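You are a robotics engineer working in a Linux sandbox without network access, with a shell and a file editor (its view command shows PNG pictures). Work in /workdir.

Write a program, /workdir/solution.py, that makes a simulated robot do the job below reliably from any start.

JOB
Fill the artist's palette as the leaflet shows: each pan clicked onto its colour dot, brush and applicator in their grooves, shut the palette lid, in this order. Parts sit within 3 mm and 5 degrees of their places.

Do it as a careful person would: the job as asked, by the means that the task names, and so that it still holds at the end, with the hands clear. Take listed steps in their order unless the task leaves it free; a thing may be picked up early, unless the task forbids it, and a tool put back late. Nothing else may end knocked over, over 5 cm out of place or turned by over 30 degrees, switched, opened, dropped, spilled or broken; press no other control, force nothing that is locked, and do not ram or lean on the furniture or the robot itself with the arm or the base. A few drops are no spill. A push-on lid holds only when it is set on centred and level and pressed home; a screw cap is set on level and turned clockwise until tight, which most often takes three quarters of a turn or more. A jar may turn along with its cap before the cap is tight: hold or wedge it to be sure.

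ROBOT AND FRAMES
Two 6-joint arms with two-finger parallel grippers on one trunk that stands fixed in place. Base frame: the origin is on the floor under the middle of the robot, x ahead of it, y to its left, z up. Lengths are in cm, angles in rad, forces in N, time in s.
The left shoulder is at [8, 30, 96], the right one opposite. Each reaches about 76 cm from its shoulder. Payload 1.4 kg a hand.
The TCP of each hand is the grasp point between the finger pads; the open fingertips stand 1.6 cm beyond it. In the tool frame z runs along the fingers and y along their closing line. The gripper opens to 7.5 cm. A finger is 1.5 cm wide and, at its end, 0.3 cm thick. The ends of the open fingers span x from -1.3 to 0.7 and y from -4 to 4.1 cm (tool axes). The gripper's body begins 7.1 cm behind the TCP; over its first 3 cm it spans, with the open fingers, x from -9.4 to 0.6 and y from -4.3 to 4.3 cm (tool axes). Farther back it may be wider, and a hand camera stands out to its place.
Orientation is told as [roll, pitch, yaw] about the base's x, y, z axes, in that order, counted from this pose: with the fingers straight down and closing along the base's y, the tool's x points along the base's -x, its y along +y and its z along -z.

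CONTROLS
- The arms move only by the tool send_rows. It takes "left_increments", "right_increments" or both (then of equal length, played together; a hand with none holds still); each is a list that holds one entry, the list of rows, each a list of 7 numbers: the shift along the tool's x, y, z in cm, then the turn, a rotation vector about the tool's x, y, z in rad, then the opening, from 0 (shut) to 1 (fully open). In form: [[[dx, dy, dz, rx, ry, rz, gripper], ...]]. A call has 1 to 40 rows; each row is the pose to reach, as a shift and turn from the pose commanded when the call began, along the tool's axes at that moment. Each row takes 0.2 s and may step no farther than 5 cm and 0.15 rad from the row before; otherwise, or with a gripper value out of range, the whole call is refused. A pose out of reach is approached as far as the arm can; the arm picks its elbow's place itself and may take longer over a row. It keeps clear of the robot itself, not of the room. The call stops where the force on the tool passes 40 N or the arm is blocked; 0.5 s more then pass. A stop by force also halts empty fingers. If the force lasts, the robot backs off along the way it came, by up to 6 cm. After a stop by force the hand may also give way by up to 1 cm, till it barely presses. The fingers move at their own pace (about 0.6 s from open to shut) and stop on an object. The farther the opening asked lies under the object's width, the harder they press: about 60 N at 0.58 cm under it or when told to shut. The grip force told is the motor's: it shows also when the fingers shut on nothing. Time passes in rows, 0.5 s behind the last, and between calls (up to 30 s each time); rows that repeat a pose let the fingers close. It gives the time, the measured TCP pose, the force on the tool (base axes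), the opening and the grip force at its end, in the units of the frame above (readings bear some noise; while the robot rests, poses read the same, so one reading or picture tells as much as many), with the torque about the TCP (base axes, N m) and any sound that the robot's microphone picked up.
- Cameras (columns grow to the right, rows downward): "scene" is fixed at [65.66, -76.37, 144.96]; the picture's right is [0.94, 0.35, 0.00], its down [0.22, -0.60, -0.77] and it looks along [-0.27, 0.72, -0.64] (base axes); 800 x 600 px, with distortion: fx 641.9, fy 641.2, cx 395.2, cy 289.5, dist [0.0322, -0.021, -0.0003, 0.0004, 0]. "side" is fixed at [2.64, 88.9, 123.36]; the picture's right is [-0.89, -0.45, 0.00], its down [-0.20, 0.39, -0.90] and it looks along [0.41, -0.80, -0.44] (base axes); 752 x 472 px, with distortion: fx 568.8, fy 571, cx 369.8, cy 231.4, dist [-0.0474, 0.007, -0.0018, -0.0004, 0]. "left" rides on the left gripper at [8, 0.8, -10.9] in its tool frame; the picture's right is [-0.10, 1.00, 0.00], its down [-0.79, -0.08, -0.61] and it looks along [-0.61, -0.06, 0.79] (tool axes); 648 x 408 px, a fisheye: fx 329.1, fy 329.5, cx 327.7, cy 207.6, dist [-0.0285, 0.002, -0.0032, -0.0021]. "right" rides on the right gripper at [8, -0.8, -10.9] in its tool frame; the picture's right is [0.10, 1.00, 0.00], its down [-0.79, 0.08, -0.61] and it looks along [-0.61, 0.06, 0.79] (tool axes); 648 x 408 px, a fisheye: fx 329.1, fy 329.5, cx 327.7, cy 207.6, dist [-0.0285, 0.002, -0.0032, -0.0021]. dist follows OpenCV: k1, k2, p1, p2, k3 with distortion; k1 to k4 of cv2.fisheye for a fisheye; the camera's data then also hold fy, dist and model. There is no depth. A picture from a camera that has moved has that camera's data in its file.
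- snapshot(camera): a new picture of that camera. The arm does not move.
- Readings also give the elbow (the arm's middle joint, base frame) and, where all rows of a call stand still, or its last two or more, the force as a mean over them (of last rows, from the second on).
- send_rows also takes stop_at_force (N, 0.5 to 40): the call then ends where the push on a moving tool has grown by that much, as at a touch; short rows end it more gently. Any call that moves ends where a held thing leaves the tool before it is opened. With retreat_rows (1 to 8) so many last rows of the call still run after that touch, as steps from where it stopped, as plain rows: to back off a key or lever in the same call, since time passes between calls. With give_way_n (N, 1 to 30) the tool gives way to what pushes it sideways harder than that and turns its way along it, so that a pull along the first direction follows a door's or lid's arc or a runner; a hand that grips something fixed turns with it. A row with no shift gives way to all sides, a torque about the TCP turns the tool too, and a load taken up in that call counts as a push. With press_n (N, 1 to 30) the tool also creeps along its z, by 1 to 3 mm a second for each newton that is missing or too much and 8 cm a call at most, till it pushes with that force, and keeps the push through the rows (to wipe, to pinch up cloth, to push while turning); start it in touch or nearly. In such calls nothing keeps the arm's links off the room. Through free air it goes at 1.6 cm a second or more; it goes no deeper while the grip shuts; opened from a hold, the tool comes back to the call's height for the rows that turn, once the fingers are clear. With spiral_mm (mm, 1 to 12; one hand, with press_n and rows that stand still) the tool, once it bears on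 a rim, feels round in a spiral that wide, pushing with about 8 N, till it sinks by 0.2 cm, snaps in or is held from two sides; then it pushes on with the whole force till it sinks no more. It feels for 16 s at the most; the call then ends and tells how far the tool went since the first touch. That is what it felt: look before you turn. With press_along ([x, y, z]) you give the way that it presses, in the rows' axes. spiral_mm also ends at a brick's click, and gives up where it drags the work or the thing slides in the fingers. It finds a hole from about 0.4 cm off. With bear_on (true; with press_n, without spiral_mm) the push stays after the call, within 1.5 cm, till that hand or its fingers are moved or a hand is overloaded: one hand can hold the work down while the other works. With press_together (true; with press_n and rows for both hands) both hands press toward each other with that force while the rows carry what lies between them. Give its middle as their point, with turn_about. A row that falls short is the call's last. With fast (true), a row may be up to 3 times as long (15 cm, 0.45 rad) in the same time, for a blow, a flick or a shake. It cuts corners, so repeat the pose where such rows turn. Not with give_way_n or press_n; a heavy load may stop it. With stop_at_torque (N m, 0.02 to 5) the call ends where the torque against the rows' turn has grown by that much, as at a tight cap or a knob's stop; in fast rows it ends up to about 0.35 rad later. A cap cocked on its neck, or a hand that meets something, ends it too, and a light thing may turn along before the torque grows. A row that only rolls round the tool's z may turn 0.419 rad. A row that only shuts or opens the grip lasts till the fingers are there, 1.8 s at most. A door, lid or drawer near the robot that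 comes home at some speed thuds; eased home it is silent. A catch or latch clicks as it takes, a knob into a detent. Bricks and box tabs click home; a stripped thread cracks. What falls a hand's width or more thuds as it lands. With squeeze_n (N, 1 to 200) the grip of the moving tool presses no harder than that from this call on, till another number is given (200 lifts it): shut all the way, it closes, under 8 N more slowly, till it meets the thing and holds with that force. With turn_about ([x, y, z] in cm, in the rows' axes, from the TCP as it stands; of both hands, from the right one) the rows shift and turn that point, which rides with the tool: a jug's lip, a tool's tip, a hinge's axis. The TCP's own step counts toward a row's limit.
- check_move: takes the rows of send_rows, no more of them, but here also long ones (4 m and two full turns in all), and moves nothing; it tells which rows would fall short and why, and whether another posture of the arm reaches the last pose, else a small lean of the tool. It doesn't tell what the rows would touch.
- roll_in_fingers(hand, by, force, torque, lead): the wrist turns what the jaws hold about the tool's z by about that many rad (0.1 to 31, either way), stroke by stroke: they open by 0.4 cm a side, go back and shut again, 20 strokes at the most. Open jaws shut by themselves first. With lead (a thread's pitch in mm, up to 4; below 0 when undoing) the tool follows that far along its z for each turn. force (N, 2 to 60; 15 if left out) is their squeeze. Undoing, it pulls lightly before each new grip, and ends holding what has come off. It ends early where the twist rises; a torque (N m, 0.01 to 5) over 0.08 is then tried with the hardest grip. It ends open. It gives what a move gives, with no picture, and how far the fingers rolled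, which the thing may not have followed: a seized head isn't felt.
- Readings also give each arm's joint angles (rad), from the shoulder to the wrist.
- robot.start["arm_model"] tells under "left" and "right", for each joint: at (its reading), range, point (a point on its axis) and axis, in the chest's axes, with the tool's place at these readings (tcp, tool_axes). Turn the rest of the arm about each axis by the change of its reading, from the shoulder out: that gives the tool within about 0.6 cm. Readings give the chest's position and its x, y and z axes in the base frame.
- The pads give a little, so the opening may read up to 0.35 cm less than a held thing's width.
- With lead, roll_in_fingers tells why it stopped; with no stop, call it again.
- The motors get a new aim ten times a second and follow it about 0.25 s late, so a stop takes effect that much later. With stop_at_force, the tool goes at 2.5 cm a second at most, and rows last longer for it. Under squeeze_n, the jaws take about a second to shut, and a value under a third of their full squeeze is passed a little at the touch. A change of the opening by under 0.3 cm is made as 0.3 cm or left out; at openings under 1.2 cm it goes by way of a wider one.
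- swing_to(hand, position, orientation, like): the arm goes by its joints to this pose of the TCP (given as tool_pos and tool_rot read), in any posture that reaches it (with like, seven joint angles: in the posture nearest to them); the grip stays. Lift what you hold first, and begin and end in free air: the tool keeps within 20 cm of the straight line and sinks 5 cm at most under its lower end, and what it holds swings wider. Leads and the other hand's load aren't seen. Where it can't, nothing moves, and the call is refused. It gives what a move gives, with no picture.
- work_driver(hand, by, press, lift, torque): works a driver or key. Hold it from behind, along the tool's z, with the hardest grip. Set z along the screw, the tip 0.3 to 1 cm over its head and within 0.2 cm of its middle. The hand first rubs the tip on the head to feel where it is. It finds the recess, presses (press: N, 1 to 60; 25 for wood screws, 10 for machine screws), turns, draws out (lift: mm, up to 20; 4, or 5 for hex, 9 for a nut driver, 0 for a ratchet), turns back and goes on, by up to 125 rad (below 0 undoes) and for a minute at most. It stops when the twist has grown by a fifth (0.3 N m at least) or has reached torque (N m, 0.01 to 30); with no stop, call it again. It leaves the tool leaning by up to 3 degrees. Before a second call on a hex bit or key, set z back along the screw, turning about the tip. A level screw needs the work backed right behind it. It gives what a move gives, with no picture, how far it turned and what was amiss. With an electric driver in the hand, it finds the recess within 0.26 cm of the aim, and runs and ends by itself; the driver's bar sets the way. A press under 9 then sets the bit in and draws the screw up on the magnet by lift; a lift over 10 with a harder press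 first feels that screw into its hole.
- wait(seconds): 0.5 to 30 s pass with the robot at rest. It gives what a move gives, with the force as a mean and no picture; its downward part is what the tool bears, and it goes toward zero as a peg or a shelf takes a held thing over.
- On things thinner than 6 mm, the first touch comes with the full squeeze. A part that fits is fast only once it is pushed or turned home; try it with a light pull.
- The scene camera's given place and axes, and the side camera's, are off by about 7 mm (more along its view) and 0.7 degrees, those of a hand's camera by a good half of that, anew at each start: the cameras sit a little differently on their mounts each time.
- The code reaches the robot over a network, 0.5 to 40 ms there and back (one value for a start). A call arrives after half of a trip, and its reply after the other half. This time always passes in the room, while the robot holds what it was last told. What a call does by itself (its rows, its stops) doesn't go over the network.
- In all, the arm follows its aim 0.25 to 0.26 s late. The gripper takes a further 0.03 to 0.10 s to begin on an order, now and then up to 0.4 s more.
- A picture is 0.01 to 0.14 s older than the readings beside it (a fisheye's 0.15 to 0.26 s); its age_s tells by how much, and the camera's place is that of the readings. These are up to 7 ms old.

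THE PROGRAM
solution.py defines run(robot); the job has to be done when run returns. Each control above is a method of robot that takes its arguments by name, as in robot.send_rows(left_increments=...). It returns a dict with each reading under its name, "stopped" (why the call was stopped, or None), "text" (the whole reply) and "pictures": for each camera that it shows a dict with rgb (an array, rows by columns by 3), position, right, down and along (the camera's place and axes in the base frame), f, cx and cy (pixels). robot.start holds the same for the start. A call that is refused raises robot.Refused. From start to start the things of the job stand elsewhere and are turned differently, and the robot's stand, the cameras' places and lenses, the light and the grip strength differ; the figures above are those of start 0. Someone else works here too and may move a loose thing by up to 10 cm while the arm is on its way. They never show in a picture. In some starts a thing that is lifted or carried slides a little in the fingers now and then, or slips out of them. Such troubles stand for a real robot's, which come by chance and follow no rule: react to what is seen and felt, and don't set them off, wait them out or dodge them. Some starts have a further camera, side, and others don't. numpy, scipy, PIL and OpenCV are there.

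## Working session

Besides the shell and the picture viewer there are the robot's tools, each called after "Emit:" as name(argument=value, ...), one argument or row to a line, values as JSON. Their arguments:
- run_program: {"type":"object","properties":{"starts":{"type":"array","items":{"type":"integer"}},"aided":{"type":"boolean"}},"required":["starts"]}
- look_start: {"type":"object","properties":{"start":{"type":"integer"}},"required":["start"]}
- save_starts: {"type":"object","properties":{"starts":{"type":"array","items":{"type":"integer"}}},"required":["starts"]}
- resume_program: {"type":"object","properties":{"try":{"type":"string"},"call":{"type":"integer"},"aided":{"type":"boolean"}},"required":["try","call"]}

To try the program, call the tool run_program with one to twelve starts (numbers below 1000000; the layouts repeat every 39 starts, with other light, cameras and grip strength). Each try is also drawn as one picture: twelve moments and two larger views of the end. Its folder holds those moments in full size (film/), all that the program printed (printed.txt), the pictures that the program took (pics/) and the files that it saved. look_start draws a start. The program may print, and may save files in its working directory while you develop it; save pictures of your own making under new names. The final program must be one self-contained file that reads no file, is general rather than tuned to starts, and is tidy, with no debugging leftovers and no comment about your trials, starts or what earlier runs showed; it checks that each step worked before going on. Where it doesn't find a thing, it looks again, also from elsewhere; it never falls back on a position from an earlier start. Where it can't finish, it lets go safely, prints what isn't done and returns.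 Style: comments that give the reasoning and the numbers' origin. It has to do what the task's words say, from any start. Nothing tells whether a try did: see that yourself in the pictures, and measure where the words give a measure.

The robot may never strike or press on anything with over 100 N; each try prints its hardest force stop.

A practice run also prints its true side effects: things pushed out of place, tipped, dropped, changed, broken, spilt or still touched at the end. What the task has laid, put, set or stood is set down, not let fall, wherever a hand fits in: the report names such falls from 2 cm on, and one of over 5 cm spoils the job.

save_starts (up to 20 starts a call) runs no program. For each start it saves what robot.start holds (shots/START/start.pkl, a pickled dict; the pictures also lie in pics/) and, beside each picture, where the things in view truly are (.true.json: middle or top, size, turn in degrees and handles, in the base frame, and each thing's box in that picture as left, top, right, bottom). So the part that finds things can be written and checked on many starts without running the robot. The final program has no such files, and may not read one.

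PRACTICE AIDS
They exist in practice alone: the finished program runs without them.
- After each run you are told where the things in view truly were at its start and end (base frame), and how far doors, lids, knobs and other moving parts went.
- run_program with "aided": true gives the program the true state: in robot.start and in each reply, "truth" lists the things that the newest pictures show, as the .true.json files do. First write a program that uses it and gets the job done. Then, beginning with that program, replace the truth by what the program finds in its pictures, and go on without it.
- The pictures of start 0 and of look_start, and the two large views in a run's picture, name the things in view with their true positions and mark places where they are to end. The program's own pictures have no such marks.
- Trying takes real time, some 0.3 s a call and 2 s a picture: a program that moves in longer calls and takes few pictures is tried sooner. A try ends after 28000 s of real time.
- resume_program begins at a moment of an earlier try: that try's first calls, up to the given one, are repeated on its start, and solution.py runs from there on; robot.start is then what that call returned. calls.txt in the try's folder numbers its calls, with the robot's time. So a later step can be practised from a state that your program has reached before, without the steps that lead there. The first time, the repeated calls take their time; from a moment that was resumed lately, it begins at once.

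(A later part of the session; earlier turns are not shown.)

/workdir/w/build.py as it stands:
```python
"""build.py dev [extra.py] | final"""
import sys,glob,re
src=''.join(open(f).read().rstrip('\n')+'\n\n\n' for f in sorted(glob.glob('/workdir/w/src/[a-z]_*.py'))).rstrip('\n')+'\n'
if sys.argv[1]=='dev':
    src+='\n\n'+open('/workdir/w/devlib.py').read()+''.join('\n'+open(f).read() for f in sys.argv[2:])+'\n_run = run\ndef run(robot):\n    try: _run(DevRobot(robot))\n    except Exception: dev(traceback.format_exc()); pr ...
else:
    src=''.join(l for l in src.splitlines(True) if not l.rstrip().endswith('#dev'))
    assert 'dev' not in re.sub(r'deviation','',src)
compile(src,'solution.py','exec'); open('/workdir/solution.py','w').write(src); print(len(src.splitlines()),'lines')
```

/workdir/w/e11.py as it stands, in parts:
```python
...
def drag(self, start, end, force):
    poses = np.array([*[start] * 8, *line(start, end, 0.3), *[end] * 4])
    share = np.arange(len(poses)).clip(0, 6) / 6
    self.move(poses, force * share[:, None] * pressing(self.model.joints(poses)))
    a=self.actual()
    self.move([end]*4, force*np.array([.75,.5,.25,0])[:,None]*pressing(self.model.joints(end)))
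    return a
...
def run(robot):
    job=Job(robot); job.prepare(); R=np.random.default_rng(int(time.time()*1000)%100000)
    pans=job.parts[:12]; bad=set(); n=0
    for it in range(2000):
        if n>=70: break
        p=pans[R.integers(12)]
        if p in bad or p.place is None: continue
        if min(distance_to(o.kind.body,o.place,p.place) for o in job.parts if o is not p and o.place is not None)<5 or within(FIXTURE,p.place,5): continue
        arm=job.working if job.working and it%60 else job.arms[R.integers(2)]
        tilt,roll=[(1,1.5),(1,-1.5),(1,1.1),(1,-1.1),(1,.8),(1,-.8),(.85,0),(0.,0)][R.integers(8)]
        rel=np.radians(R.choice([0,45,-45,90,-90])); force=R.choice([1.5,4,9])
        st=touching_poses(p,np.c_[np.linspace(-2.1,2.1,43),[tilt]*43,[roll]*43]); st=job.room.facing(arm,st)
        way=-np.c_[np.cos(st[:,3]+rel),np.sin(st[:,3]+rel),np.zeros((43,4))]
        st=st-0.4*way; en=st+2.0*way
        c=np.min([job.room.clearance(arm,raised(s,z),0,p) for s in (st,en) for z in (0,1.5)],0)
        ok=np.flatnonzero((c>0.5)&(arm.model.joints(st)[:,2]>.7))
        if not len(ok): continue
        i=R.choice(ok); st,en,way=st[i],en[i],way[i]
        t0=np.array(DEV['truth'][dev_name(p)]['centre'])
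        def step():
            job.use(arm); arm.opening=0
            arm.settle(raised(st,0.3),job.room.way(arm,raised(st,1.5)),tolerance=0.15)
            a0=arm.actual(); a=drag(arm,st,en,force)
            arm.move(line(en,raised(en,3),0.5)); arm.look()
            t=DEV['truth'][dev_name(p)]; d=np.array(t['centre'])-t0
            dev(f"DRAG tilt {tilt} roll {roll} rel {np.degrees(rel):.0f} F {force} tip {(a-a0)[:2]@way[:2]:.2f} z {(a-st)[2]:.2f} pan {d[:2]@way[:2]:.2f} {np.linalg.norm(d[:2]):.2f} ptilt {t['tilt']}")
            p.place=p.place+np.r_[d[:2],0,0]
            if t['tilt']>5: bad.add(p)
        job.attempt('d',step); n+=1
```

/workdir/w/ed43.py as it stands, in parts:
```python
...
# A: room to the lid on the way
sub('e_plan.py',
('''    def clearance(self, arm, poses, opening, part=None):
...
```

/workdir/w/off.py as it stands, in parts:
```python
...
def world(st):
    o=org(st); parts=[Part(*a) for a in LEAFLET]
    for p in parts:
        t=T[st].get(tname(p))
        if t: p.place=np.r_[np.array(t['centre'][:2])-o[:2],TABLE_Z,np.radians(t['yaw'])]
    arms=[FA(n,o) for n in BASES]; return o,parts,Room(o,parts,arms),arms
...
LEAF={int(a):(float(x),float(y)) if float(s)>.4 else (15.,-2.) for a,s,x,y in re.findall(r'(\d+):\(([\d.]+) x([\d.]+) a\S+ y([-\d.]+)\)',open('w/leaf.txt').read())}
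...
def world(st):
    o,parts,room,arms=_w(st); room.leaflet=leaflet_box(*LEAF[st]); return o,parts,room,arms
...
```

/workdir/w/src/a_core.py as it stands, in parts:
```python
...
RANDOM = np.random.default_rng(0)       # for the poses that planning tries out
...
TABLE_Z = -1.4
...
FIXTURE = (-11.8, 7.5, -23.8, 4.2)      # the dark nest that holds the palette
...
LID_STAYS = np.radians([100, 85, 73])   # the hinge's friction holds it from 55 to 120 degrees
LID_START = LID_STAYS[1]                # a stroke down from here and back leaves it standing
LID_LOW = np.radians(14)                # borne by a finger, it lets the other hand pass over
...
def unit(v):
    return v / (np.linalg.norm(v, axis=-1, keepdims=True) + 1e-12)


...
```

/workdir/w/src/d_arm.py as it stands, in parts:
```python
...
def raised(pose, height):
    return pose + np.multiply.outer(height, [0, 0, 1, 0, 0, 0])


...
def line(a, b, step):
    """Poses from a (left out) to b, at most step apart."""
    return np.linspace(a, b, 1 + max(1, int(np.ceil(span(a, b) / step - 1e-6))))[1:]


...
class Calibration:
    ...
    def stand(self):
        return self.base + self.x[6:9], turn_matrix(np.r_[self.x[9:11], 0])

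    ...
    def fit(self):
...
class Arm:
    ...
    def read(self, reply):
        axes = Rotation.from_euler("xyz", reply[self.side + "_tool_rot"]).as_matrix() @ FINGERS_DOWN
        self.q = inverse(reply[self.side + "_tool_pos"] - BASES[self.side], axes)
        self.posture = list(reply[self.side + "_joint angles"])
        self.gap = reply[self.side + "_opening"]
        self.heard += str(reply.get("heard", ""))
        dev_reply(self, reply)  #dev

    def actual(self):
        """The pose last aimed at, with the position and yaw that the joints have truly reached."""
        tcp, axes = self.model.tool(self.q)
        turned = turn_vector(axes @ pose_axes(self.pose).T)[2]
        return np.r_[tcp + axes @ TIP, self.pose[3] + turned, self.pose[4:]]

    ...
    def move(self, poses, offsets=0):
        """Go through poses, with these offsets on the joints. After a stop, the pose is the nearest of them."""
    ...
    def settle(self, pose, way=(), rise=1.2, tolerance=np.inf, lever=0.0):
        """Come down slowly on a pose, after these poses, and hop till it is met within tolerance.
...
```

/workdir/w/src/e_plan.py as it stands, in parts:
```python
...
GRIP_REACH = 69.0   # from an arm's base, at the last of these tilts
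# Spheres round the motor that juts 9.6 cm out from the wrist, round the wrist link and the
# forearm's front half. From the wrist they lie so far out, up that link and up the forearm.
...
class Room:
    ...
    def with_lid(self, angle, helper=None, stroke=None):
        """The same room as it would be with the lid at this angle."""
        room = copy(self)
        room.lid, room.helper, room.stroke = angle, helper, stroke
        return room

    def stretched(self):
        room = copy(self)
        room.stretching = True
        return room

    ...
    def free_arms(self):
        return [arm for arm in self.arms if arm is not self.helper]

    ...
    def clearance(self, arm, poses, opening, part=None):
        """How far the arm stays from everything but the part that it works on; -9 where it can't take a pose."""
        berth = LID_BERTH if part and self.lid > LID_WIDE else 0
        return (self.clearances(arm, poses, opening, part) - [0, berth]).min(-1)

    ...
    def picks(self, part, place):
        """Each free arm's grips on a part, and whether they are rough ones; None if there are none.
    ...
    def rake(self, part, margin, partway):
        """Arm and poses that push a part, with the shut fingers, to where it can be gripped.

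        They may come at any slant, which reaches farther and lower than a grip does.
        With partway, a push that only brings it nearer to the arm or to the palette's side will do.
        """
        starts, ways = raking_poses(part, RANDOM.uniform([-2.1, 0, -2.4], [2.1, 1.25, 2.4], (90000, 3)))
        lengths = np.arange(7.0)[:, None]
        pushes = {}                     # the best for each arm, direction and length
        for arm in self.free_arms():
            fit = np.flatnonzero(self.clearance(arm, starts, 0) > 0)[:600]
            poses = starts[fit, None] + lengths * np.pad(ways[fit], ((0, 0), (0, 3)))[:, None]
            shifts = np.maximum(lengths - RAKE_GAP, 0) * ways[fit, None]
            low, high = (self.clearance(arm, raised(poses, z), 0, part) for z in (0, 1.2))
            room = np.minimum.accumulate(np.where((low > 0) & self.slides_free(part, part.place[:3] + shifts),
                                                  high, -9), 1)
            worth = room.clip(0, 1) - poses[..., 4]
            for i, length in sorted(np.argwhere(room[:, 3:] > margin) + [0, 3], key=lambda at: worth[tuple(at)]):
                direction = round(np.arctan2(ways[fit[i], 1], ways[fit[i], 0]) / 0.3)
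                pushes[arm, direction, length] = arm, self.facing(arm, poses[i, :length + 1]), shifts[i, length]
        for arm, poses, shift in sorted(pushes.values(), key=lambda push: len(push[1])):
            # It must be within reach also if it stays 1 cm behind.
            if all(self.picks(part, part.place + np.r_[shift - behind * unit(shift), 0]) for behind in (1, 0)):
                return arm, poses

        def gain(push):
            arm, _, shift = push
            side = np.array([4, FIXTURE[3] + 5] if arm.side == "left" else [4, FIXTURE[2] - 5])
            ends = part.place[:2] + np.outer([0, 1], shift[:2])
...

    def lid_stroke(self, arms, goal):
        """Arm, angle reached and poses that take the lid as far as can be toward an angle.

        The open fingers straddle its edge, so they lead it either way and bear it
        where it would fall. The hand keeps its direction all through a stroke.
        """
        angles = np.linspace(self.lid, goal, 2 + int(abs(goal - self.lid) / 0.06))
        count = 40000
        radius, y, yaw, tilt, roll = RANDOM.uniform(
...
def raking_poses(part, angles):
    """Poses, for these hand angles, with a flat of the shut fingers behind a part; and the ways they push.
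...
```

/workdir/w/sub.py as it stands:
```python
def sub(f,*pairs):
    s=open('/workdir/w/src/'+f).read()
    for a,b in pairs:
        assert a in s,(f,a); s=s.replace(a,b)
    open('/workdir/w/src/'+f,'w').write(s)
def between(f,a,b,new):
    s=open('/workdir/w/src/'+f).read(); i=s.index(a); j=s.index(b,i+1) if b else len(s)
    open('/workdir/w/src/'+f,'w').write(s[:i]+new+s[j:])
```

```bash
cd /workdir; cat runs/042*/dev.txt | grep '^DRAG' | awk '{printf "t%s r%s | rel %s F %s tip %s z %s pan %s %s\n",$3,$5,$7,$9,$11,$13,$15,($18>5?"TIPPED":"")}' | sort | awk -F'|' '{if($1!=l){printf "\n%s:\n",$1;l=$1} printf "%s;",$2}' | sed 's/rel //g; s/ tip / /g; s/ pan / => /g'
```

```text
t0.0 r0 :
 -45 F 4.0 0.68 z 0.01 => 0.71 ; -45 F 9.0 -0.00 z -0.13 => 0.62 ; -45 F 9.0 0.19 z -0.03 => 0.71 ; -90 F 9.0 0.35 z -0.08 => 0.94 ; 0 F 4.0 2.46 z -1.09 => -3.07 ; 90 F 1.5 1.18 z 0.02 => 0.99 ; 90 F 4.0 0.65 z -0.13 => 0.89 ; 90 F 9.0 0.27 z -0.06 => 0.20 ; 90 F 9.0 0.33 z -0.08 => 0.80 ;
t0.85 r0 :
 -45 F 4.0 1.99 z -0.26 => 0.00 ; -45 F 4.0 2.05 z -0.49 => 0.00 ; -45 F 9.0 1.83 z -0.29 => 0.00 ; -90 F 1.5 1.64 z 0.03 => 0.28 ; -90 F 1.5 1.93 z 0.11 => -0.06 ; -90 F 1.5 2.50 z -0.24 => 0.10 ; -90 F 4.0 1.90 z 0.08 => -0.10 ; -90 F 4.0 2.82 z -1.20 => 1.43 TIPPED; 0 F 1.5 1.70 z 0.09 => 0.00 ; 0 F 4.0 1.43 z 0.06 => 0.00 ; 0 F 4.0 1.44 z 0.08 => 0.00 ; 0 F 4.0 1.56 z -0.16 => 0.00 ; 0 F 9.0 1.68 z -0.06 => -0.10 ; 45 F 1.5 1.93 z 0.14 => 0.00 ; 45 F 9.0 2.34 z -1.34 => 1.29 TIPPED; 45 F 9.0 2.37 z -1.12 => 0.81 TIPPED; 90 F 1.5 1.81 z 0.01 => -0.31 ; 90 F 1.5 2.01 z 0.10 => 0.00 ; 90 F 4.0 2.71 z -0.63 => -0.14 ;
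t1 r-0.8 :
 -45 F 4.0 1.51 z -0.14 => 0.00 ; -45 F 4.0 1.64 z -0.08 => 0.00 ; -45 F 4.0 1.77 z -0.22 => 0.13 ; -45 F 9.0 0.70 z -0.27 => 0.10 ; -90 F 4.0 0.87 z -0.10 => 0.09 ; -90 F 9.0 0.97 z -0.46 => 0.12 ; 0 F 4.0 1.30 z -0.30 => 0.00 ; 0 F 4.0 1.49 z -0.38 => 0.06 ; 0 F 4.0 1.86 z -0.41 => -0.06 ; 0 F 4.0 2.10 z -0.25 => 0.00 ; 0 F 9.0 1.26 z -0.49 => 0.10 ; 45 F 4.0 1.42 z -0.05 => 0.08 ; 45 F 4.0 2.35 z -0.48 => 0.00 ; 90 F 4.0 0.91 z -0.37 => 0.00 ; 90 F 4.0 1.19 z -0.40 => 0.09 ;
t1 r-1.1 :
 -90 F 4.0 1.32 z -0.18 => 0.14 ; -90 F 9.0 0.73 z -0.24 => 0.10 ; 0 F 1.5 1.45 z -0.09 => 0.22 ; 0 F 1.5 1.69 z -0.03 => 0.32 ; 0 F 4.0 1.79 z -0.43 => 0.08 ; 0 F 9.0 2.90 z -1.32 => -0.27 ; 0 F 9.0 3.03 z -1.27 => -0.10 ; 45 F 1.5 1.33 z -0.21 => 0.14 ; 45 F 1.5 1.76 z -0.05 => 0.21 ; 45 F 9.0 1.12 z -0.34 => 0.10 ; 90 F 1.5 1.62 z -0.03 => 0.22 ; 90 F 1.5 2.00 z -0.17 => 0.41 ; 90 F 4.0 1.75 z -0.40 => 0.12 ; 90 F 9.0 0.75 z -0.32 => 0.10 ; 90 F 9.0 0.76 z -0.33 => 0.09 ;
t1 r-1.5 :
 -45 F 1.5 1.63 z -0.11 => 0.22 ; -45 F 1.5 1.65 z -0.11 => 0.10 ; -45 F 4.0 1.88 z -0.49 => 0.17 ; -45 F 9.0 0.89 z -0.37 => 0.10 ; -90 F 1.5 1.69 z -0.10 => 0.22 ; -90 F 4.0 1.07 z -0.27 => 0.14 ; 45 F 4.0 1.05 z -0.26 => 0.12 ; 45 F 4.0 1.17 z -0.27 => 0.11 ; 45 F 4.0 1.64 z -0.44 => 0.00 ; 45 F 9.0 1.57 z -0.45 => 0.10 ; 90 F 1.5 1.61 z -0.10 => 0.22 ; 90 F 9.0 0.83 z -0.50 => 0.13 ; 90 F 9.0 0.83 z -0.61 => 0.17 ;
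t1 r0.8 :
 -45 F 1.5 1.81 z -0.04 => 0.06 ; -45 F 1.5 1.93 z -0.40 => 0.14 ; -45 F 4.0 2.05 z -0.41 => 0.00 ; -45 F 9.0 0.74 z -0.23 => 0.00 ; -45 F 9.0 0.86 z -0.17 => 0.10 ; -90 F 4.0 1.24 z -0.05 => 0.00 ; -90 F 4.0 1.27 z -0.36 => 0.10 ; -90 F 4.0 1.34 z -0.15 => 0.00 ; -90 F 4.0 2.13 z -0.39 => 0.10 ; 0 F 1.5 1.77 z -0.02 => 0.00 ; 0 F 1.5 1.88 z -0.11 => 0.09 ; 0 F 1.5 2.08 z -0.46 => 0.00 ; 0 F 4.0 1.57 z -0.09 => 0.00 ; 0 F 9.0 1.30 z -0.40 => 0.05 ; 45 F 9.0 1.57 z -0.27 => 0.14 ;
t1 r1.1 :
 -45 F 1.5 1.73 z -0.28 => 0.41 ; -45 F 1.5 1.75 z -0.10 => 0.32 ; -45 F 4.0 1.24 z -0.20 => 0.00 ; -45 F 4.0 1.69 z -0.24 => 0.17 ; -90 F 1.5 1.38 z -0.01 => 0.29 ; -90 F 1.5 1.59 z -0.03 => 0.22 ; -90 F 1.5 1.69 z -0.08 => 0.41 ; -90 F 4.0 1.05 z -0.19 => 0.00 ; -90 F 4.0 1.27 z -0.20 => 0.09 ; -90 F 9.0 0.24 z -0.61 => 0.31 ; 0 F 4.0 1.77 z -0.13 => -0.10 ; 0 F 9.0 1.91 z -0.71 => 0.07 ; 0 F 9.0 2.25 z -0.46 => 0.08 ; 45 F 1.5 1.55 z -0.03 => 0.10 ; 45 F 1.5 1.68 z -0.15 => 0.36 ; 45 F 9.0 0.64 z -0.32 => 0.12 ; 90 F 1.5 1.14 z -0.01 => 0.09 ; 90 F 1.5 1.87 z -0.07 => 0.21 ; 90 F 4.0 0.98 z -0.13 => 0.12 ; 90 F 4.0 1.02 z -0.17 => 0.00 ; 90 F 4.0 1.29 z -0.14 => 0.00 ;
t1 r1.5 :
 -45 F 4.0 1.87 z -0.21 => 0.00 ; -45 F 9.0 1.15 z -0.33 => 0.10 ; -45 F 9.0 1.22 z -0.34 => 0.09 ; -45 F 9.0 1.24 z -0.29 => 0.06 ; -45 F 9.0 1.29 z -0.71 => 0.03 ; -45 F 9.0 1.50 z -0.50 => 0.11 ; -90 F 4.0 1.08 z -0.25 => 0.08 ; -90 F 4.0 1.39 z -0.36 => 0.10 ; -90 F 4.0 1.41 z -0.18 => 0.10 ; -90 F 4.0 1.96 z -0.18 => 0.05 ; -90 F 9.0 0.60 z -0.40 => 0.13 ; -90 F 9.0 0.64 z -0.31 => 0.18 ; 0 F 1.5 1.80 z -0.34 => 0.14 ; 0 F 4.0 1.83 z -0.27 => 0.00 ; 45 F 4.0 1.11 z -0.38 => 0.00 ; 45 F 9.0 1.01 z -0.41 => 0.00 ; 45 F 9.0 1.06 z -0.38 => 0.08 ; 90 F 1.5 1.20 z -0.32 => 0.10 ; 90 F 1.5 1.53 z -0.24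 => 0.09 ; 90 F 1.5 1.73 z -0.14 => 0.21 ; 90 F 4.0 1.50 z -0.22 => 0.09 ; 90 F 9.0 0.28 z -0.58 => 0.00 ; 90 F 9.0 0.48 z -0.36 => 0.14 ; 90 F 9.0 0.58 z -0.80 => 0.10 ;
```

```bash
cd /workdir/w; cat sub.py; cat off.py; cat > q60.py <<'E'
from off import *
import collections
bb=float(os.environ.get("B",0))
o,parts,room,arms=world(26)
for a in arms: a.model.x[3]=bb/23; a.model.x[6]=bb
print(o,[a.model.stand()[0] for a in arms])
for p in parts[:8]: p.place=p.home; p.done=True
p=parts[8]; print(p.place,[np.linalg.norm((p.place[:3]-a.model.stand()[0])[:2]) for a in arms])
print([(q.name,q.place[:2].round(1)) for q in parts if not q.done and np.linalg.norm(q.place[:2]-p.place[:2])<15])
rooms=[room.with_lid(l) for l in LID_STAYS[2:]]
for arm in arms:
    s=room.with_lid(LID_START).lid_stroke([arm],LID_LOW); rooms.append(room.with_lid(s[1],arm,s[2]))
for r in rooms:
    r=r.stretched()
    for arm in r.free_arms():
        starts,ways=raking_poses(p,RANDOM.uniform([-2.1,0,-2.4],[2.1,1.25,2.4],(300000,3)))
        c=r.clearance(arm,starts,0); fit=c>0
        d=np.round(np.degrees(np.arctan2(ways[fit,1],ways[fit,0]))/15)*15
        print(round(np.degrees(r.lid)),r.helper and r.helper.side,arm.side,sorted(collections.Counter(d.astype(int).tolist()).items()))
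E
B=0 python q60.py; B=0.7 python q60.py | tail -4
```

```text
def sub(f,*pairs):
    s=open('/workdir/w/src/'+f).read()
    for a,b in pairs:
        assert a in s,(f,a); s=s.replace(a,b)
    open('/workdir/w/src/'+f,'w').write(s)
def between(f,a,b,new):
    s=open('/workdir/w/src/'+f).read(); i=s.index(a); j=s.index(b,i+1) if b else len(s)
    open('/workdir/w/src/'+f,'w').write(s[:i]+new+s[j:])
import sys,pickle,time,os,glob; os.chdir("/workdir"); sys.path.insert(0,"/workdir/w")
for f in sorted(glob.glob('w/src/[a-y]_*.py')): exec(compile(open(f).read(),f,'exec'))
from lidm import org; from mont import *
np.set_printoptions(linewidth=200,suppress=True,precision=3)
T=pickle.load(open('w/T.pkl','rb'))
def tname(p): return {'brush':'palette brush','applicator':'shadow applicator'}.get(p.name,p.name.replace(' pan',' eye shadow pan').replace('blusher','blusher pan'))
def dev(*a): pass
dev_reply=dev_picture=dev_model=dev_parts=dev_held=dev_truth=dev
class FA:
    def __init__(s,side,o): s.side=side; s.model=Calibration(side,o); s.model.x[10]=np.radians(-1); s.load=np.zeros((0,3)); s.opening=4.2
def world(st):
    o=org(st); parts=[Part(*a) for a in LEAFLET]
    for p in parts:
        t=T[st].get(tname(p))
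        if t: p.place=np.r_[np.array(t['centre'][:2])-o[:2],TABLE_Z,np.radians(t['yaw'])]
    arms=[FA(n,o) for n in BASES]; return o,parts,Room(o,parts,arms),arms
import re
LEAF={int(a):(float(x),float(y)) if float(s)>.4 else (15.,-2.) for a,s,x,y in re.findall(r'(\d+):\(([\d.]+) x([\d.]+) a\S+ y([-\d.]+)\)',open('w/leaf.txt').read())}
_w=world
def world(st):
    o,parts,room,arms=_w(st); room.leaflet=leaflet_box(*LEAF[st]); return o,parts,room,arms
def loadrun(r):
    D=pickle.load(open(glob.glob(f'runs/{r}*/dev.pkl')[0],'rb')); return D
def runview(D,k):
    L=D['log'][k]; a=Arm.__new__(Arm); a.side=L['side']; a.model=Calibration(a.side,BASES[a.side]-L['base']); a.model.x=L['x']; a.model.tips=1; a.q=L['q']; a.pose=L['pose']; a.cast=D['state']['arms'][a.side]['cast']
    return a,a.view(dict(L['picture'],rgb=cv2.imdecode(L['picture']['rgb'],1)),L['q'],L['gap'])
def show(v,pts=(),k=2,box=None,mask=True):
    im=cv2.resize(v.rgb[...,::-1].clip(0,255).astype(np.uint8),None,fx=k,fy=k,interpolation=cv2.INTER_CUBIC)
    if mask: cv2.drawContours(im,cv2.findContours(cv2.resize(v.hidden,None,fx=k,fy=k),cv2.RETR_LIST,cv2.CHAIN_APPROX_NONE)[0],-1,(255,120,0),1)
    for P,c in zip(pts,((0,0,255),(0,255,0),(255,0,255))):
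        for u in (v.project(P)+.5)*k-.5: cv2.circle(im,tuple(np.round(u*8).astype(int)),8,c,-1,cv2.LINE_AA,3)
    if box: im=im[int(box[1]*k):int(box[3]*k),int(box[0]*k):int(box[2]*k)]
    return im
def runs(*pats): return [os.path.basename(os.path.dirname(f)) for p in pats for f in sorted(glob.glob(f'runs/{p}*/dev.pkl'))]
def truthparts(D,k,r):
    """parts with true places at picture k (brown blusher from the job's own belief)"""
    L=D['log'][k]; parts=[Part(*a) for a in LEAFLET]; st=int(r.split('start')[1])%39; o=org(st)
    for i,p in enumerate(parts):
        t=(L.get('truth') or {}).get(tname(p))
        if t is None and tname(p) in T[st]: t=T[st][tname(p)]; t=(t['centre'],t['yaw'],0)
        if t: p.place=np.r_[np.array(t[0])-o-[0,0,p.kind.height/2],np.radians(t[1])]; p.tilt=t[2]; p.place[2]=TABLE_Z if p.place[2]<-1.2 else p.place[2]
        else:
            later=[l['parts'][i][0] for l in D['log'][k:] if l.get('parts') and l['parts'][i][0] is not None]
            p.place=later[0] if later else D['state']['parts'][i][0]
        p.done=bool(L.get('parts') and L['parts'][i][1])
    return parts
NOTES=[]
def dev_note(**k): NOTES.append(k)
def pics(*pats,hover=None):
    for r in runs(*pats):
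        D=loadrun(r)
        if len(D['log'])<20: continue
        nl=[k for k,L in enumerate(D['log']) if L['side']=='right'][0]
        for k,L in enumerate(D['log']):
            if L.get('load') or (hover is not None and bool(L.get('hover'))!=hover): continue
            if k<2*nl+3: L['x']=D['state']['arms'][L['side']]['x']
            yield r,D,k,L
BB=pickle.load(open('w/BB.pkl','rb')); BB[18]=np.array([11.,-28,TABLE_Z,1.2])
_w2=world
def world(st):
    o,parts,room,arms=_w2(st)
    if BB[st] is not None: parts[14].place=BB[st].copy(); parts[14].place[2]=TABLE_Z
    return o,parts,room,arms
def trueorigin(D):
    ps=[Part(*a) for a in LEAFLET]; d=[np.array(D['truth'][tname(p)]['centre'])-p.home[:3]-UP*p.kind.height/2 for p,(pl,done) in zip(ps,D['state']['parts']) if done and p.kind.pan and tname(p) in D['truth']]
    return np.median(d,0) if len(d)>2 else None
def heldrecs(*pats):
    for r in runs(*pats):
        D=loadrun(r); o=trueorigin(D)
        if o is None: continue
        for h in D['held']:
            if not h['truth']: continue
            L=D['log'][h['k']]; parts=[Part(*a) for a in LEAFLET]
            for p,(pl,done) in zip(parts,L['parts']): p.place,p.done=pl,done
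            p=[p for p in parts if p.name==h['name']][0]
            yield r,D,h,L,parts,p,np.r_[np.array(h['truth']['centre'])-o-UP*p.kind.height/2,np.radians(h['truth']['yaw'])]
[53.25 14.75 75.37] [array([-47.25,  15.25,  20.63]), array([-47.25, -44.75,  20.63])]
[ 19.25  -14.35   -1.4    -2.426] [np.float64(72.79017790883603), np.float64(73.11914933859666)]
[('yellow pan', array([ 19.2, -14.4]))]
73 None left []
73 None right [(90, 1), (105, 1)]
14 left right [(-60, 28), (-45, 27), (75, 10), (90, 114), (105, 87), (120, 14)]
14 right left [(60, 18), (75, 14)]
73 None left []
73 None right [(90, 1), (105, 2)]
14 left right [(-60, 32), (-45, 28), (75, 11), (90, 118), (105, 90), (120, 18)]
14 right left [(60, 21), (75, 15)]
```

```bash
cd /workdir/w; cat > ed45.py <<'E'
from sub import *
between('e_plan.py','        for arm, poses, shift in sorted(pushes.values()','    def lid_stroke','''        # The arm that bears the lid can stand it up again, and then do the gripping.
        rooms = [self, self.with_lid(LID_STAYS[-1])] if self.helper else [self]
        for arm, poses, shift in sorted(pushes.values(), key=lambda push: len(push[1])):
            # It must be within reach also if it stays 1 cm behind.
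            ends = [part.place + np.r_[shift - behind * unit(shift), 0] for behind in (1, 0)]
            if any(all(room.picks(part, end) for end in ends) for room in rooms):
                return arm, poses

        def remoteness(shift):
            place, bases = (part.place[:3] + shift)[:2], np.array([arm.model.stand()[0][:2] for arm in self.arms])
            too_far = np.maximum(np.linalg.norm(place - bases, axis=1), GRIP_REACH)
            return np.min(np.linalg.norm(place - BESIDE_LID, axis=1) + 3 * too_far)

        push = min(pushes.values(), key=lambda push: remoteness(push[2]), default=None)
        return push[:2] if partway and push and remoteness(push[2]) < remoteness(0) - 1.2 else None

''')
sub('e_plan.py',("# Spheres round the motor","BESIDE_LID = np.array([(4, FIXTURE[3] + 5), (4, FIXTURE[2] - 5)])      # easy places for the left and the right arm\n# Spheres round the motor"),
("nearer to the arm or to the palette's side will do","nearer to an arm or to the palette's side will do"))
E
python ed45.py; for b in 0 -1.2 1.2; do B=$b N=5 P=2 timeout 550 python p8.py 26 29 2>&1 | cut -c1-700; done
```

```text
26 44s tilt33 relay3 relay39 LID14l [purple pan [ 21. -23.] r rake [-3.  1.] [ 34.  61. -61.]] relay51 LID130 LID14l [yellow pan [ 19. -14.] r rake [-1.  3.] [21. 55. 89.]] x x x x x FAIL yellow pan [ 18. -12.] 70.7 LID130 relay36 relay27/-0/0.3 relay18/0/0.3
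29 43s tilt33 relay0 relay0 relay0 LID100 relay51/0/1.1 LID130 relay51/-0/1.1 relay15/-0/0.3
26 126s tilt36 relay6 relay42 x x x x x FAIL purple pan [ 21. -23.] 72.8 x x x x x FAIL yellow pan [ 19. -14.] 73.9 relay39 relay-3/-0/0.1 relay30/0/0.3 relay21/0/0.3
29 102s tilt36 relay0 relay0 relay0 x x x x x FAIL pink blusher [ 21. -26.] 72.0 relay51/-17/1.1 relay18/-0/0.3
26 42s tilt30 relay0 relay36 LID14l [purple pan [ 21. -23.] r rake [-3.  1.] [ 33.  61. -61.]] relay48 LID130 LID14l [yellow pan [ 19. -14.] r rake [-1.  3.] [26. 54. 96.]] x x x x x FAIL yellow pan [ 18. -12.] 69.5 LID130 relay33 relay27/-0/0.3 relay18/0/0.3
29 44s tilt30 relay0 relay0 relay0 LID100 relay51/0/1.1 LID130 relay51/-0/1.1 relay12/0/0.2
```

```bash
cd /workdir/w; cat > q60.py <<'E'
from off import *
import collections
bb=float(os.environ.get("B",0))
o,parts,room,arms=world(26)
for a in arms: a.model.x[3]=bb/23; a.model.x[6]=bb
for p in parts[:8]: p.place=p.home; p.done=True
p=parts[8]; print(LEAF[26])
rooms=[room.with_lid(l) for l in LID_STAYS[2:]]
for arm in arms:
    s=room.with_lid(LID_START).lid_stroke([arm],LID_LOW); rooms.append(room.with_lid(s[1],arm,s[2])); print(s[2][-1])
for xy in ((19.25,-14.35),(18.3,-11.5),(17.5,-9)):
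  p.place[:2]=xy; print(xy,[round(np.linalg.norm((p.place[:3]-a.model.stand()[0])[:2]),1) for a in arms])
  for r in rooms:
    r=r.stretched()
    for arm in r.free_arms():
        starts,ways=raking_poses(p,RANDOM.uniform([-2.1,0,-2.4],[2.1,1.25,2.4],(200000,3)))
        c=r.clearance(arm,starts,0); fit=c>0
        d=np.round(np.degrees(np.arctan2(ways[fit,1],ways[fit,0]))/15)*15
        L=np.arange(9.)[:,None]; P=starts[fit,None]+L*np.pad(ways[fit],((0,0),(0,3)))[:,None]
        ok=np.minimum.accumulate(r.clearance(arm,P,0,p)>0,1).sum(1)-1 if fit.any() else []
        print('  ',round(np.degrees(r.lid)),r.helper and r.helper.side,arm.side,[(int(k),int((d==k).sum()),int(ok[d==k].max())) for k in sorted(set(d))], bool(r.picks(p,p.place)))
print('pick map (stretched, lid 73 / borne)')
for x in (19,18,17,16,15):
    print(x,' '.join(str(sum(2**i*bool(r.stretched().picks(p,np.r_[x,y,TABLE_Z,0])) for i,r in enumerate(rooms))) for y in range(-20,-3)))
E
B=0 python q60.py
```

```text
(15.0, -9.4)
[-7.096  0.907  4.256 -0.833  0.976 -1.995]
[ -7.498 -21.066   4.356   0.821   0.909   2.212]
(19.25, -14.35) [np.float64(72.8), np.float64(73.1)]
   73 None left [] False
   73 None right [(105, 3, 1)] False
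   14 left right [(-60, 16, 8), (-45, 14, 3), (75, 2, 0), (90, 87, 6), (105, 44, 7), (120, 5, 7)] False
   14 right left [(60, 7, 3), (75, 5, 3)] False
(18.3, -11.5) [np.float64(70.8), np.float64(73.5)]
   73 None left [] False
   73 None right [] False
   14 left right [(90, 37, 3), (105, 42, 4), (120, 2, 4)] False
   14 right left [(45, 8, 2), (60, 43, 2), (75, 47, 2), (90, 5, 2)] False
(17.5, -9) [np.float64(69.1), np.float64(74.0)]
   73 None left [] False
   73 None right [] False
   14 left right [(90, 2, 0), (105, 18, 1), (120, 4, 1)] False
   14 right left [(45, 12, 0), (60, 42, 0), (75, 32, 0), (90, 20, 0)] False
pick map (stretched, lid 73 / borne)
19 0 0 0 0 0 0 0 0 0 0 0 0 0 0 0 0 0
18 3 2 0 0 0 0 0 0 0 0 0 0 0 0 0 0 0
17 3 2 0 0 0 0 0 0 0 0 0 0 0 0 0 0 0
16 3 2 2 2 0 0 0 0 0 0 0 0 0 0 0 0 0
15 2 2 2 2 2 0 0 0 0 0 0 0 0 0 0 0 0
```

```bash
cd /workdir; cp w/src_043/e_plan.py w/src/e_plan.py; sed -e 's/tilt,roll=\[.*$/tilt,roll=1,R.choice([1.1,-1.1,1.3,-1.3,.95,-.95])/' -e 's/R.choice(\[0,45,-45,90,-90\])/R.choice([0,30,-30])/' -e 's/R.choice(\[1.5,4,9\])/R.choice([0.3,0.7,1.2,2.0])/' -e 's/en=st+2.0\*way/en=st+4.0*way/' -e 's/n>=70/n>=55/' w/e11.py > w/e12.py; diff w/e11.py w/e12.py | grep '^>' ; python w/build.py dev w/e12.py
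```

```text
>         if n>=55: break
>         tilt,roll=1,R.choice([1.1,-1.1,1.3,-1.3,.95,-.95])
>         rel=np.radians(R.choice([0,30,-30])); force=R.choice([0.3,0.7,1.2,2.0])
>         st=st-0.4*way; en=st+4.0*way
2311 lines
```

Emit:
run_program(
  starts=[315,321],
  aided=true,
)

```text
start 315: the program ran to its end; ended at 1115 s after 454 calls; force stops 0; side effects: none; picture: runs/043_start315/film.png
truly, at the start (base frame, cm): palette brush middle [43.2, 38.7, 74.6], turned 35.0 degrees; shadow applicator middle [23.5, 36.7, 74.5], turned 106.0 degrees; cream eye shadow pan middle [28.3, 40.3, 74.5], turned 160.0 degrees; beige eye shadow pan middle [21.6, -0.7, 74.5], turned 173.0 degrees; orange eye shadow pan middle [24.2, 23.5, 74.5], turned -54.0 degrees; brown eye shadow pan middle [36.3, -18.6, 74.5], turned -89.0 degrees; pink eye shadow pan middle [59.5, -4.3, 74.5], turned 15.0 degrees; red eye shadow pan middle [27.2, 52.5, 74.5], turned 113.0 degrees; purple eye shadow pan middle [42.5, -3.9, 74.5], turned 20.0 degrees; black eye shadow pan middle [38.4, 62.0, 74.5], turned -96.0 degrees; yellow eye shadow pan middle [38.6, -25.3, 74.5], turned 169.0 degrees; green eye shadow pan middle [34.5, 36.5, 74.5], turned 168.0 degrees; teal eye shadow pan middle [30.4, -2.8, 74.5], turned -7.0 degrees; blue eye shadow pan middle [18.7, 17.5, 74.5], turned -56.0 degrees; pink blusher pan middle [47.7, -18.9, 74.5], turned 28.0 degrees; orange blusher pan middle [41.6, -10.9, 74.5], turned 85.0 degrees
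truly, at the end (base frame, cm): palette brush middle [43.2, 38.7, 74.6], turned 35.0 degrees; shadow applicator middle [23.5, 36.7, 74.5], turned 106.0 degrees; cream eye shadow pan middle [28.2, 39.9, 74.5], turned 160.0 degrees; beige eye shadow pan middle [21.6, -0.7, 74.5], turned 173.0 degrees; orange eye shadow pan middle [24.2, 23.5, 74.5], turned -54.0 degrees; brown eye shadow pan middle [36.0, -19.2, 74.5], turned -89.0 degrees; pink eye shadow pan middle [57.1, -7.2, 75.3], turned -53.0 degrees; red eye shadow pan middle [28.0, 50.0, 74.5], turned 111.0 degrees; purple eye shadow pan middle [42.5, -3.9, 74.5], turned 20.0 degrees; black eye shadow pan middle [35.2, 58.5, 74.5], turned -72.0 degrees; yellow eye shadow pan middle [38.5, -25.1, 74.5], turned 169.0 degrees; green eye shadow pan middle [34.5, 36.5, 74.5], turned 168.0 degrees; teal eye shadow pan middle [30.4, -2.8, 74.5], turned -7.0 degrees; blue eye shadow pan middle [18.7, 17.5, 74.5], turned -56.0 degrees; pink blusher pan middle [47.7, -18.9, 74.5], turned 28.0 degrees; orange blusher pan middle [47.1, -6.9, 74.5], turned 80.0 degrees

start 321: the program ran to its end; ended at 1223 s after 488 calls; force stops 0; side effects: none; picture: runs/043_start321/film.png
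truly, at the start (base frame, cm): palette brush middle [44.2, 41.5, 74.6], turned -87.0 degrees; shadow applicator middle [43.8, 29.0, 74.5], turned 8.0 degrees; cream eye shadow pan middle [26.3, 24.7, 74.5], turned -86.0 degrees; beige eye shadow pan middle [47.5, -16.6, 74.5], turned -114.0 degrees; orange eye shadow pan middle [20.3, 17.2, 74.5], turned -58.0 degrees; brown eye shadow pan middle [47.7, -25.8, 74.5], turned 41.0 degrees; pink eye shadow pan middle [35.4, -15.0, 74.5], turned 91.0 degrees; red eye shadow pan middle [34.4, 24.0, 74.5], turned 73.0 degrees; purple eye shadow pan middle [54.3, -17.0, 74.5], turned -99.0 degrees; black eye shadow pan middle [37.7, 34.7, 74.5], turned 146.0 degrees; yellow eye shadow pan middle [52.7, -31.9, 74.5], turned -19.0 degrees; green eye shadow pan middle [29.5, 29.8, 74.5], turned 16.0 degrees; teal eye shadow pan middle [46.5, -34.7, 74.5], turned -127.0 degrees; blue eye shadow pan middle [21.6, 41.1, 74.5], turned -132.0 degrees; pink blusher pan middle [24.9, -23.6, 74.5], turned 34.0 degrees; orange blusher pan middle [28.9, -30.6, 74.5], turned 114.0 degrees
truly, at the end (base frame, cm): palette brush middle [44.2, 41.5, 74.6], turned -87.0 degrees; shadow applicator middle [43.8, 29.0, 74.5], turned 8.0 degrees; cream eye shadow pan middle [26.3, 24.7, 74.5], turned -86.0 degrees; beige eye shadow pan middle [47.1, -16.9, 74.5], turned -116.0 degrees; orange eye shadow pan middle [20.3, 15.2, 75.3], turned -2.0 degrees; brown eye shadow pan middle [45.0, -26.0, 74.5], turned 42.0 degrees; pink eye shadow pan middle [35.1, -15.2, 74.5], turned 91.0 degrees; red eye shadow pan middle [34.4, 24.0, 74.5], turned 73.0 degrees; purple eye shadow pan middle [52.9, -18.0, 74.5], turned -99.0 degrees; black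 eye shadow pan middle [36.7, 33.6, 75.3], turned 170.0 degrees; yellow eye shadow pan middle [50.8, -32.4, 74.5], turned -33.0 degrees; green eye shadow pan middle [29.5, 29.8, 74.5], turned 16.0 degrees; teal eye shadow pan middle [44.3, -34.6, 74.5], turned -126.0 degrees; blue eye shadow pan middle [21.6, 41.1, 74.5], turned -132.0 degrees; pink blusher pan middle [24.9, -23.6, 74.5], turned 34.0 degrees; orange blusher pan middle [28.9, -30.6, 74.5], turned 114.0 degrees
```

```bash
cd /workdir; cat runs/043*/dev.txt | grep '^DRAG' | awk '{r=$5<0?-$5:$5; printf "F%s r%s | %s %s z%s => %s%s\n",$9,r,$7,$11,$13,$15,($18>5?" TIPPED":"")}' | sort | awk -F'|' '{if($1!=l){printf "\n%s:",$1;l=$1} printf "%s;",$2}'
```

```text
F0.3 r0.95 : 0 3.78 z-0.29 => 0.12; 0 4.01 z-0.42 => 0.08; 0 4.06 z-0.35 => 0.18; 0 4.07 z-0.63 => 0.14; 0 4.14 z-0.72 => 0.22; 30 3.88 z-0.57 => 0.27; 30 3.91 z-0.26 => 0.30; 30 3.98 z-0.29 => 0.12; 30 4.01 z-0.60 => 0.22; 30 4.02 z-0.44 => 0.36;
F0.3 r1.1 : -30 3.75 z-0.33 => 0.32; 0 3.84 z-0.19 => 0.31; 0 4.06 z-0.10 => 0.31; 0 4.15 z-0.51 => 0.32; 30 4.05 z-0.51 => 0.29;
F0.3 r1.3 : -30 4.02 z-0.52 => 0.34; -30 4.10 z-0.32 => 0.40; -30 4.23 z-1.05 => 0.34; 0 3.73 z-0.50 => 0.31; 0 3.76 z-0.24 => 0.36; 0 3.88 z-0.17 => 0.22; 30 3.78 z-0.12 => 0.14; 30 3.78 z-0.33 => 0.40; 30 3.79 z-0.22 => 0.28; 30 3.86 z-0.32 => 0.42; 30 3.98 z-0.50 => 0.49; 30 3.99 z-0.84 => 0.57;
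F0.7 r0.95 : -30 4.03 z-0.65 => 0.12; -30 4.06 z-0.71 => 0.12; -30 4.15 z-0.52 => 0.21; 0 3.89 z-0.21 => 0.20; 0 4.20 z-0.71 => 0.28; 30 4.05 z-0.62 => 0.10; 30 4.23 z-0.56 => 0.22;
F0.7 r1.1 : -30 3.86 z-0.29 => 0.13; -30 3.87 z-0.29 => 0.36; -30 4.02 z-0.34 => 0.41; -30 4.05 z-0.49 => 0.54; -30 4.19 z-0.91 => 0.28; 0 3.98 z-0.52 => 0.35; 0 3.99 z-0.53 => 0.28; 0 4.14 z-1.05 => -0.07; 0 4.18 z-1.01 => 0.35;
F0.7 r1.3 : -30 4.16 z-0.70 => 0.41; 0 3.88 z-0.34 => 0.40; 0 4.16 z-0.87 => 0.22; 0 4.29 z-0.69 => 0.28; 30 3.68 z-0.30 => 0.27; 30 3.79 z-0.18 => 0.50; 30 3.95 z-0.50 => 0.32;
F1.2 r0.95 : -30 4.01 z-0.72 => 0.14; -30 4.05 z-0.61 => 0.00; 0 3.80 z-0.32 => 0.28; 0 4.10 z-0.80 => -0.18; 0 4.24 z-0.91 => 0.22; 0 4.38 z-0.72 => 0.00; 0 4.38 z-0.90 => 0.14; 0 4.48 z-1.05 => 0.22; 30 3.91 z-1.03 => 0.10; 30 3.94 z-0.57 => 0.00; 30 4.24 z-1.05 => 1.91 TIPPED; 30 4.26 z-0.73 => 0.00; 30 4.31 z-0.65 => 0.08;
F1.2 r1.1 : -30 3.90 z-0.73 => 0.19; -30 4.07 z-0.78 => 0.22; -30 4.28 z-1.02 => 0.44; -30 4.57 z-1.06 => 0.31; 0 3.89 z-0.49 => 0.35; 0 4.62 z-1.09 => 0.36; 30 3.87 z-0.32 => 0.31; 30 3.94 z-1.05 => 0.12; 30 3.99 z-0.45 => 0.28;
F1.2 r1.3 : -30 3.86 z-0.48 => 0.32; -30 4.32 z-0.94 => 0.22; 0 4.01 z-1.13 => 1.61 TIPPED; 0 4.04 z-0.56 => 0.31; 0 4.10 z-0.41 => 0.13; 0 4.20 z-0.93 => 0.43; 30 4.15 z-0.89 => 0.30;
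F2.0 r0.95 : -30 4.11 z-0.62 => 0.10; -30 4.44 z-1.15 => 0.10; 0 4.22 z-1.05 => 0.00; 0 4.24 z-1.07 => 0.07; 0 4.64 z-1.13 => 0.14; 30 3.83 z-0.77 => 0.00; 30 3.95 z-0.44 => 0.00; 30 4.00 z-0.52 => 0.07; 30 4.00 z-1.05 => 0.05; 30 4.25 z-1.09 => 0.07; 30 4.35 z-1.10 => 0.10; 30 4.71 z-1.12 => 0.09; 30 4.73 z-1.13 => 0.13;
F2.0 r1.1 : -30 4.26 z-1.11 => 1.70 TIPPED; -30 4.39 z-1.13 => 0.10; -30 4.42 z-0.81 => 0.36; -30 4.49 z-0.97 => 0.20; 0 3.82 z-0.73 => 0.09; 0 3.97 z-1.09 => 0.26; 0 4.10 z-0.55 => 0.22; 0 4.13 z-1.12 => 0.08; 0 4.63 z-1.16 => -0.02; 30 4.12 z-0.82 => 0.22; 30 4.60 z-1.10 => 0.31;
F2.0 r1.3 : -30 4.21 z-1.11 => 0.22; 0 4.30 z-0.84 => 0.06; 30 3.59 z-1.10 => 0.10; 30 3.73 z-1.14 => 0.20; 30 4.07 z-0.72 => 0.22; 30 4.17 z-0.72 => 0.35; 30 4.30 z-0.84 => 0.26;
```

```bash
cd /workdir; python - <<'E'
s=open('w/e12.py').read()
s=s.replace("force=R.choice([0.3,0.7,1.2,2.0])","force=0; z0,z1=[(0,.3),(0,.6),(.1,.3),(.1,.5),(.2,.2),(.2,.4),(-.1,.8),(.3,.3)][R.integers(8)]")
s=s.replace("R.choice([1.1,-1.1,1.3,-1.3,.95,-.95])","R.choice([1.3,-1.3])").replace("st=st-0.4*way; en=st+4.0*way","st=st-0.8*way; en=st+3.0*way")
s=s.replace("arm.settle(raised(st,0.3),","arm.settle(raised(st,z0),").replace("a=drag(arm,st,en,force)","arm.move([*line(raised(st,z0),raised(en,z1),0.15),*[raised(en,z1)]*2]); a=arm.actual()").replace("line(en,raised(en,3),0.5)","line(raised(en,z1),raised(en,3),0.5)")
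s=s.replace("F {force}","F {z0}/{z1}/{(a0-st)[2]:.2f}").replace("n>=55","n>=60")
open('w/e13.py','w').write(s)
E
python w/build.py dev w/e13.py
```

```text
2311 lines
```

Emit:
run_program(
  starts=[315,321],
  aided=true,
)

```text
start 315: the program ran to its end; ended at 1168 s after 461 calls; force stops 0; side effects: none; picture: runs/044_start315/film.png
truly, at the start (base frame, cm): palette brush middle [43.2, 38.7, 74.6], turned 35.0 degrees; shadow applicator middle [23.5, 36.7, 74.5], turned 106.0 degrees; cream eye shadow pan middle [28.3, 40.3, 74.5], turned 160.0 degrees; beige eye shadow pan middle [21.6, -0.7, 74.5], turned 173.0 degrees; orange eye shadow pan middle [24.2, 23.5, 74.5], turned -54.0 degrees; brown eye shadow pan middle [36.3, -18.6, 74.5], turned -89.0 degrees; pink eye shadow pan middle [59.5, -4.3, 74.5], turned 15.0 degrees; red eye shadow pan middle [27.2, 52.5, 74.5], turned 113.0 degrees; purple eye shadow pan middle [42.5, -3.9, 74.5], turned 20.0 degrees; black eye shadow pan middle [38.4, 62.0, 74.5], turned -96.0 degrees; yellow eye shadow pan middle [38.6, -25.3, 74.5], turned 169.0 degrees; green eye shadow pan middle [34.5, 36.5, 74.5], turned 168.0 degrees; teal eye shadow pan middle [30.4, -2.8, 74.5], turned -7.0 degrees; blue eye shadow pan middle [18.7, 17.5, 74.5], turned -56.0 degrees; pink blusher pan middle [47.7, -18.9, 74.5], turned 28.0 degrees; orange blusher pan middle [41.6, -10.9, 74.5], turned 85.0 degrees
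truly, at the end (base frame, cm): palette brush middle [43.2, 38.7, 74.6], turned 35.0 degrees; shadow applicator middle [23.5, 36.7, 74.5], turned 106.0 degrees; cream eye shadow pan middle [28.3, 40.3, 74.5], turned 160.0 degrees; beige eye shadow pan middle [21.6, -0.7, 74.5], turned 173.0 degrees; orange eye shadow pan middle [24.2, 23.5, 74.5], turned -54.0 degrees; brown eye shadow pan middle [36.0, -18.7, 74.5], turned -89.0 degrees; pink eye shadow pan middle [56.4, -6.1, 74.5], turned 16.0 degrees; red eye shadow pan middle [27.2, 52.5, 74.5], turned 113.0 degrees; purple eye shadow pan middle [42.5, -3.9, 74.5], turned 20.0 degrees; black eye shadow pan middle [38.4, 62.0, 74.5], turned -96.0 degrees; yellow eye shadow pan middle [38.6, -25.3, 74.5], turned 169.0 degrees; green eye shadow pan middle [34.5, 36.5, 74.5], turned 168.0 degrees; teal eye shadow pan middle [30.4, -2.8, 74.5], turned -7.0 degrees; blue eye shadow pan middle [18.7, 17.5, 74.5], turned -56.0 degrees; pink blusher pan middle [47.7, -18.9, 74.5], turned 28.0 degrees; orange blusher pan middle [41.6, -10.9, 74.5], turned 85.0 degrees

start 321: the program ran to its end; ended at 1184 s after 459 calls; force stops 0; side effects: none; picture: runs/044_start321/film.png
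truly, at the start (base frame, cm): palette brush middle [44.2, 41.5, 74.6], turned -87.0 degrees; shadow applicator middle [43.8, 29.0, 74.5], turned 8.0 degrees; cream eye shadow pan middle [26.3, 24.7, 74.5], turned -86.0 degrees; beige eye shadow pan middle [47.5, -16.6, 74.5], turned -114.0 degrees; orange eye shadow pan middle [20.3, 17.2, 74.5], turned -58.0 degrees; brown eye shadow pan middle [47.7, -25.8, 74.5], turned 41.0 degrees; pink eye shadow pan middle [35.4, -15.0, 74.5], turned 91.0 degrees; red eye shadow pan middle [34.4, 24.0, 74.5], turned 73.0 degrees; purple eye shadow pan middle [54.3, -17.0, 74.5], turned -99.0 degrees; black eye shadow pan middle [37.7, 34.7, 74.5], turned 146.0 degrees; yellow eye shadow pan middle [52.7, -31.9, 74.5], turned -19.0 degrees; green eye shadow pan middle [29.5, 29.8, 74.5], turned 16.0 degrees; teal eye shadow pan middle [46.5, -34.7, 74.5], turned -127.0 degrees; blue eye shadow pan middle [21.6, 41.1, 74.5], turned -132.0 degrees; pink blusher pan middle [24.9, -23.6, 74.5], turned 34.0 degrees; orange blusher pan middle [28.9, -30.6, 74.5], turned 114.0 degrees
truly, at the end (base frame, cm): palette brush middle [44.2, 41.5, 74.6], turned -87.0 degrees; shadow applicator middle [43.8, 29.0, 74.5], turned 8.0 degrees; cream eye shadow pan middle [26.3, 24.7, 74.5], turned -86.0 degrees; beige eye shadow pan middle [45.4, -16.7, 74.5], turned -113.0 degrees; orange eye shadow pan middle [20.3, 17.2, 74.5], turned -58.0 degrees; brown eye shadow pan middle [47.0, -24.8, 74.5], turned 40.0 degrees; pink eye shadow pan middle [35.4, -15.0, 74.5], turned 91.0 degrees; red eye shadow pan middle [34.4, 24.0, 74.5], turned 73.0 degrees; purple eye shadow pan middle [52.8, -17.5, 74.5], turned -99.0 degrees; black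 eye shadow pan middle [37.7, 34.6, 74.5], turned 146.0 degrees; yellow eye shadow pan middle [52.2, -32.0, 74.5], turned -19.0 degrees; green eye shadow pan middle [29.5, 29.8, 74.5], turned 16.0 degrees; teal eye shadow pan middle [45.4, -34.7, 74.5], turned -127.0 degrees; blue eye shadow pan middle [21.6, 41.1, 74.5], turned -132.0 degrees; pink blusher pan middle [24.9, -23.6, 74.5], turned 34.0 degrees; orange blusher pan middle [28.9, -30.6, 74.5], turned 114.0 degrees
```

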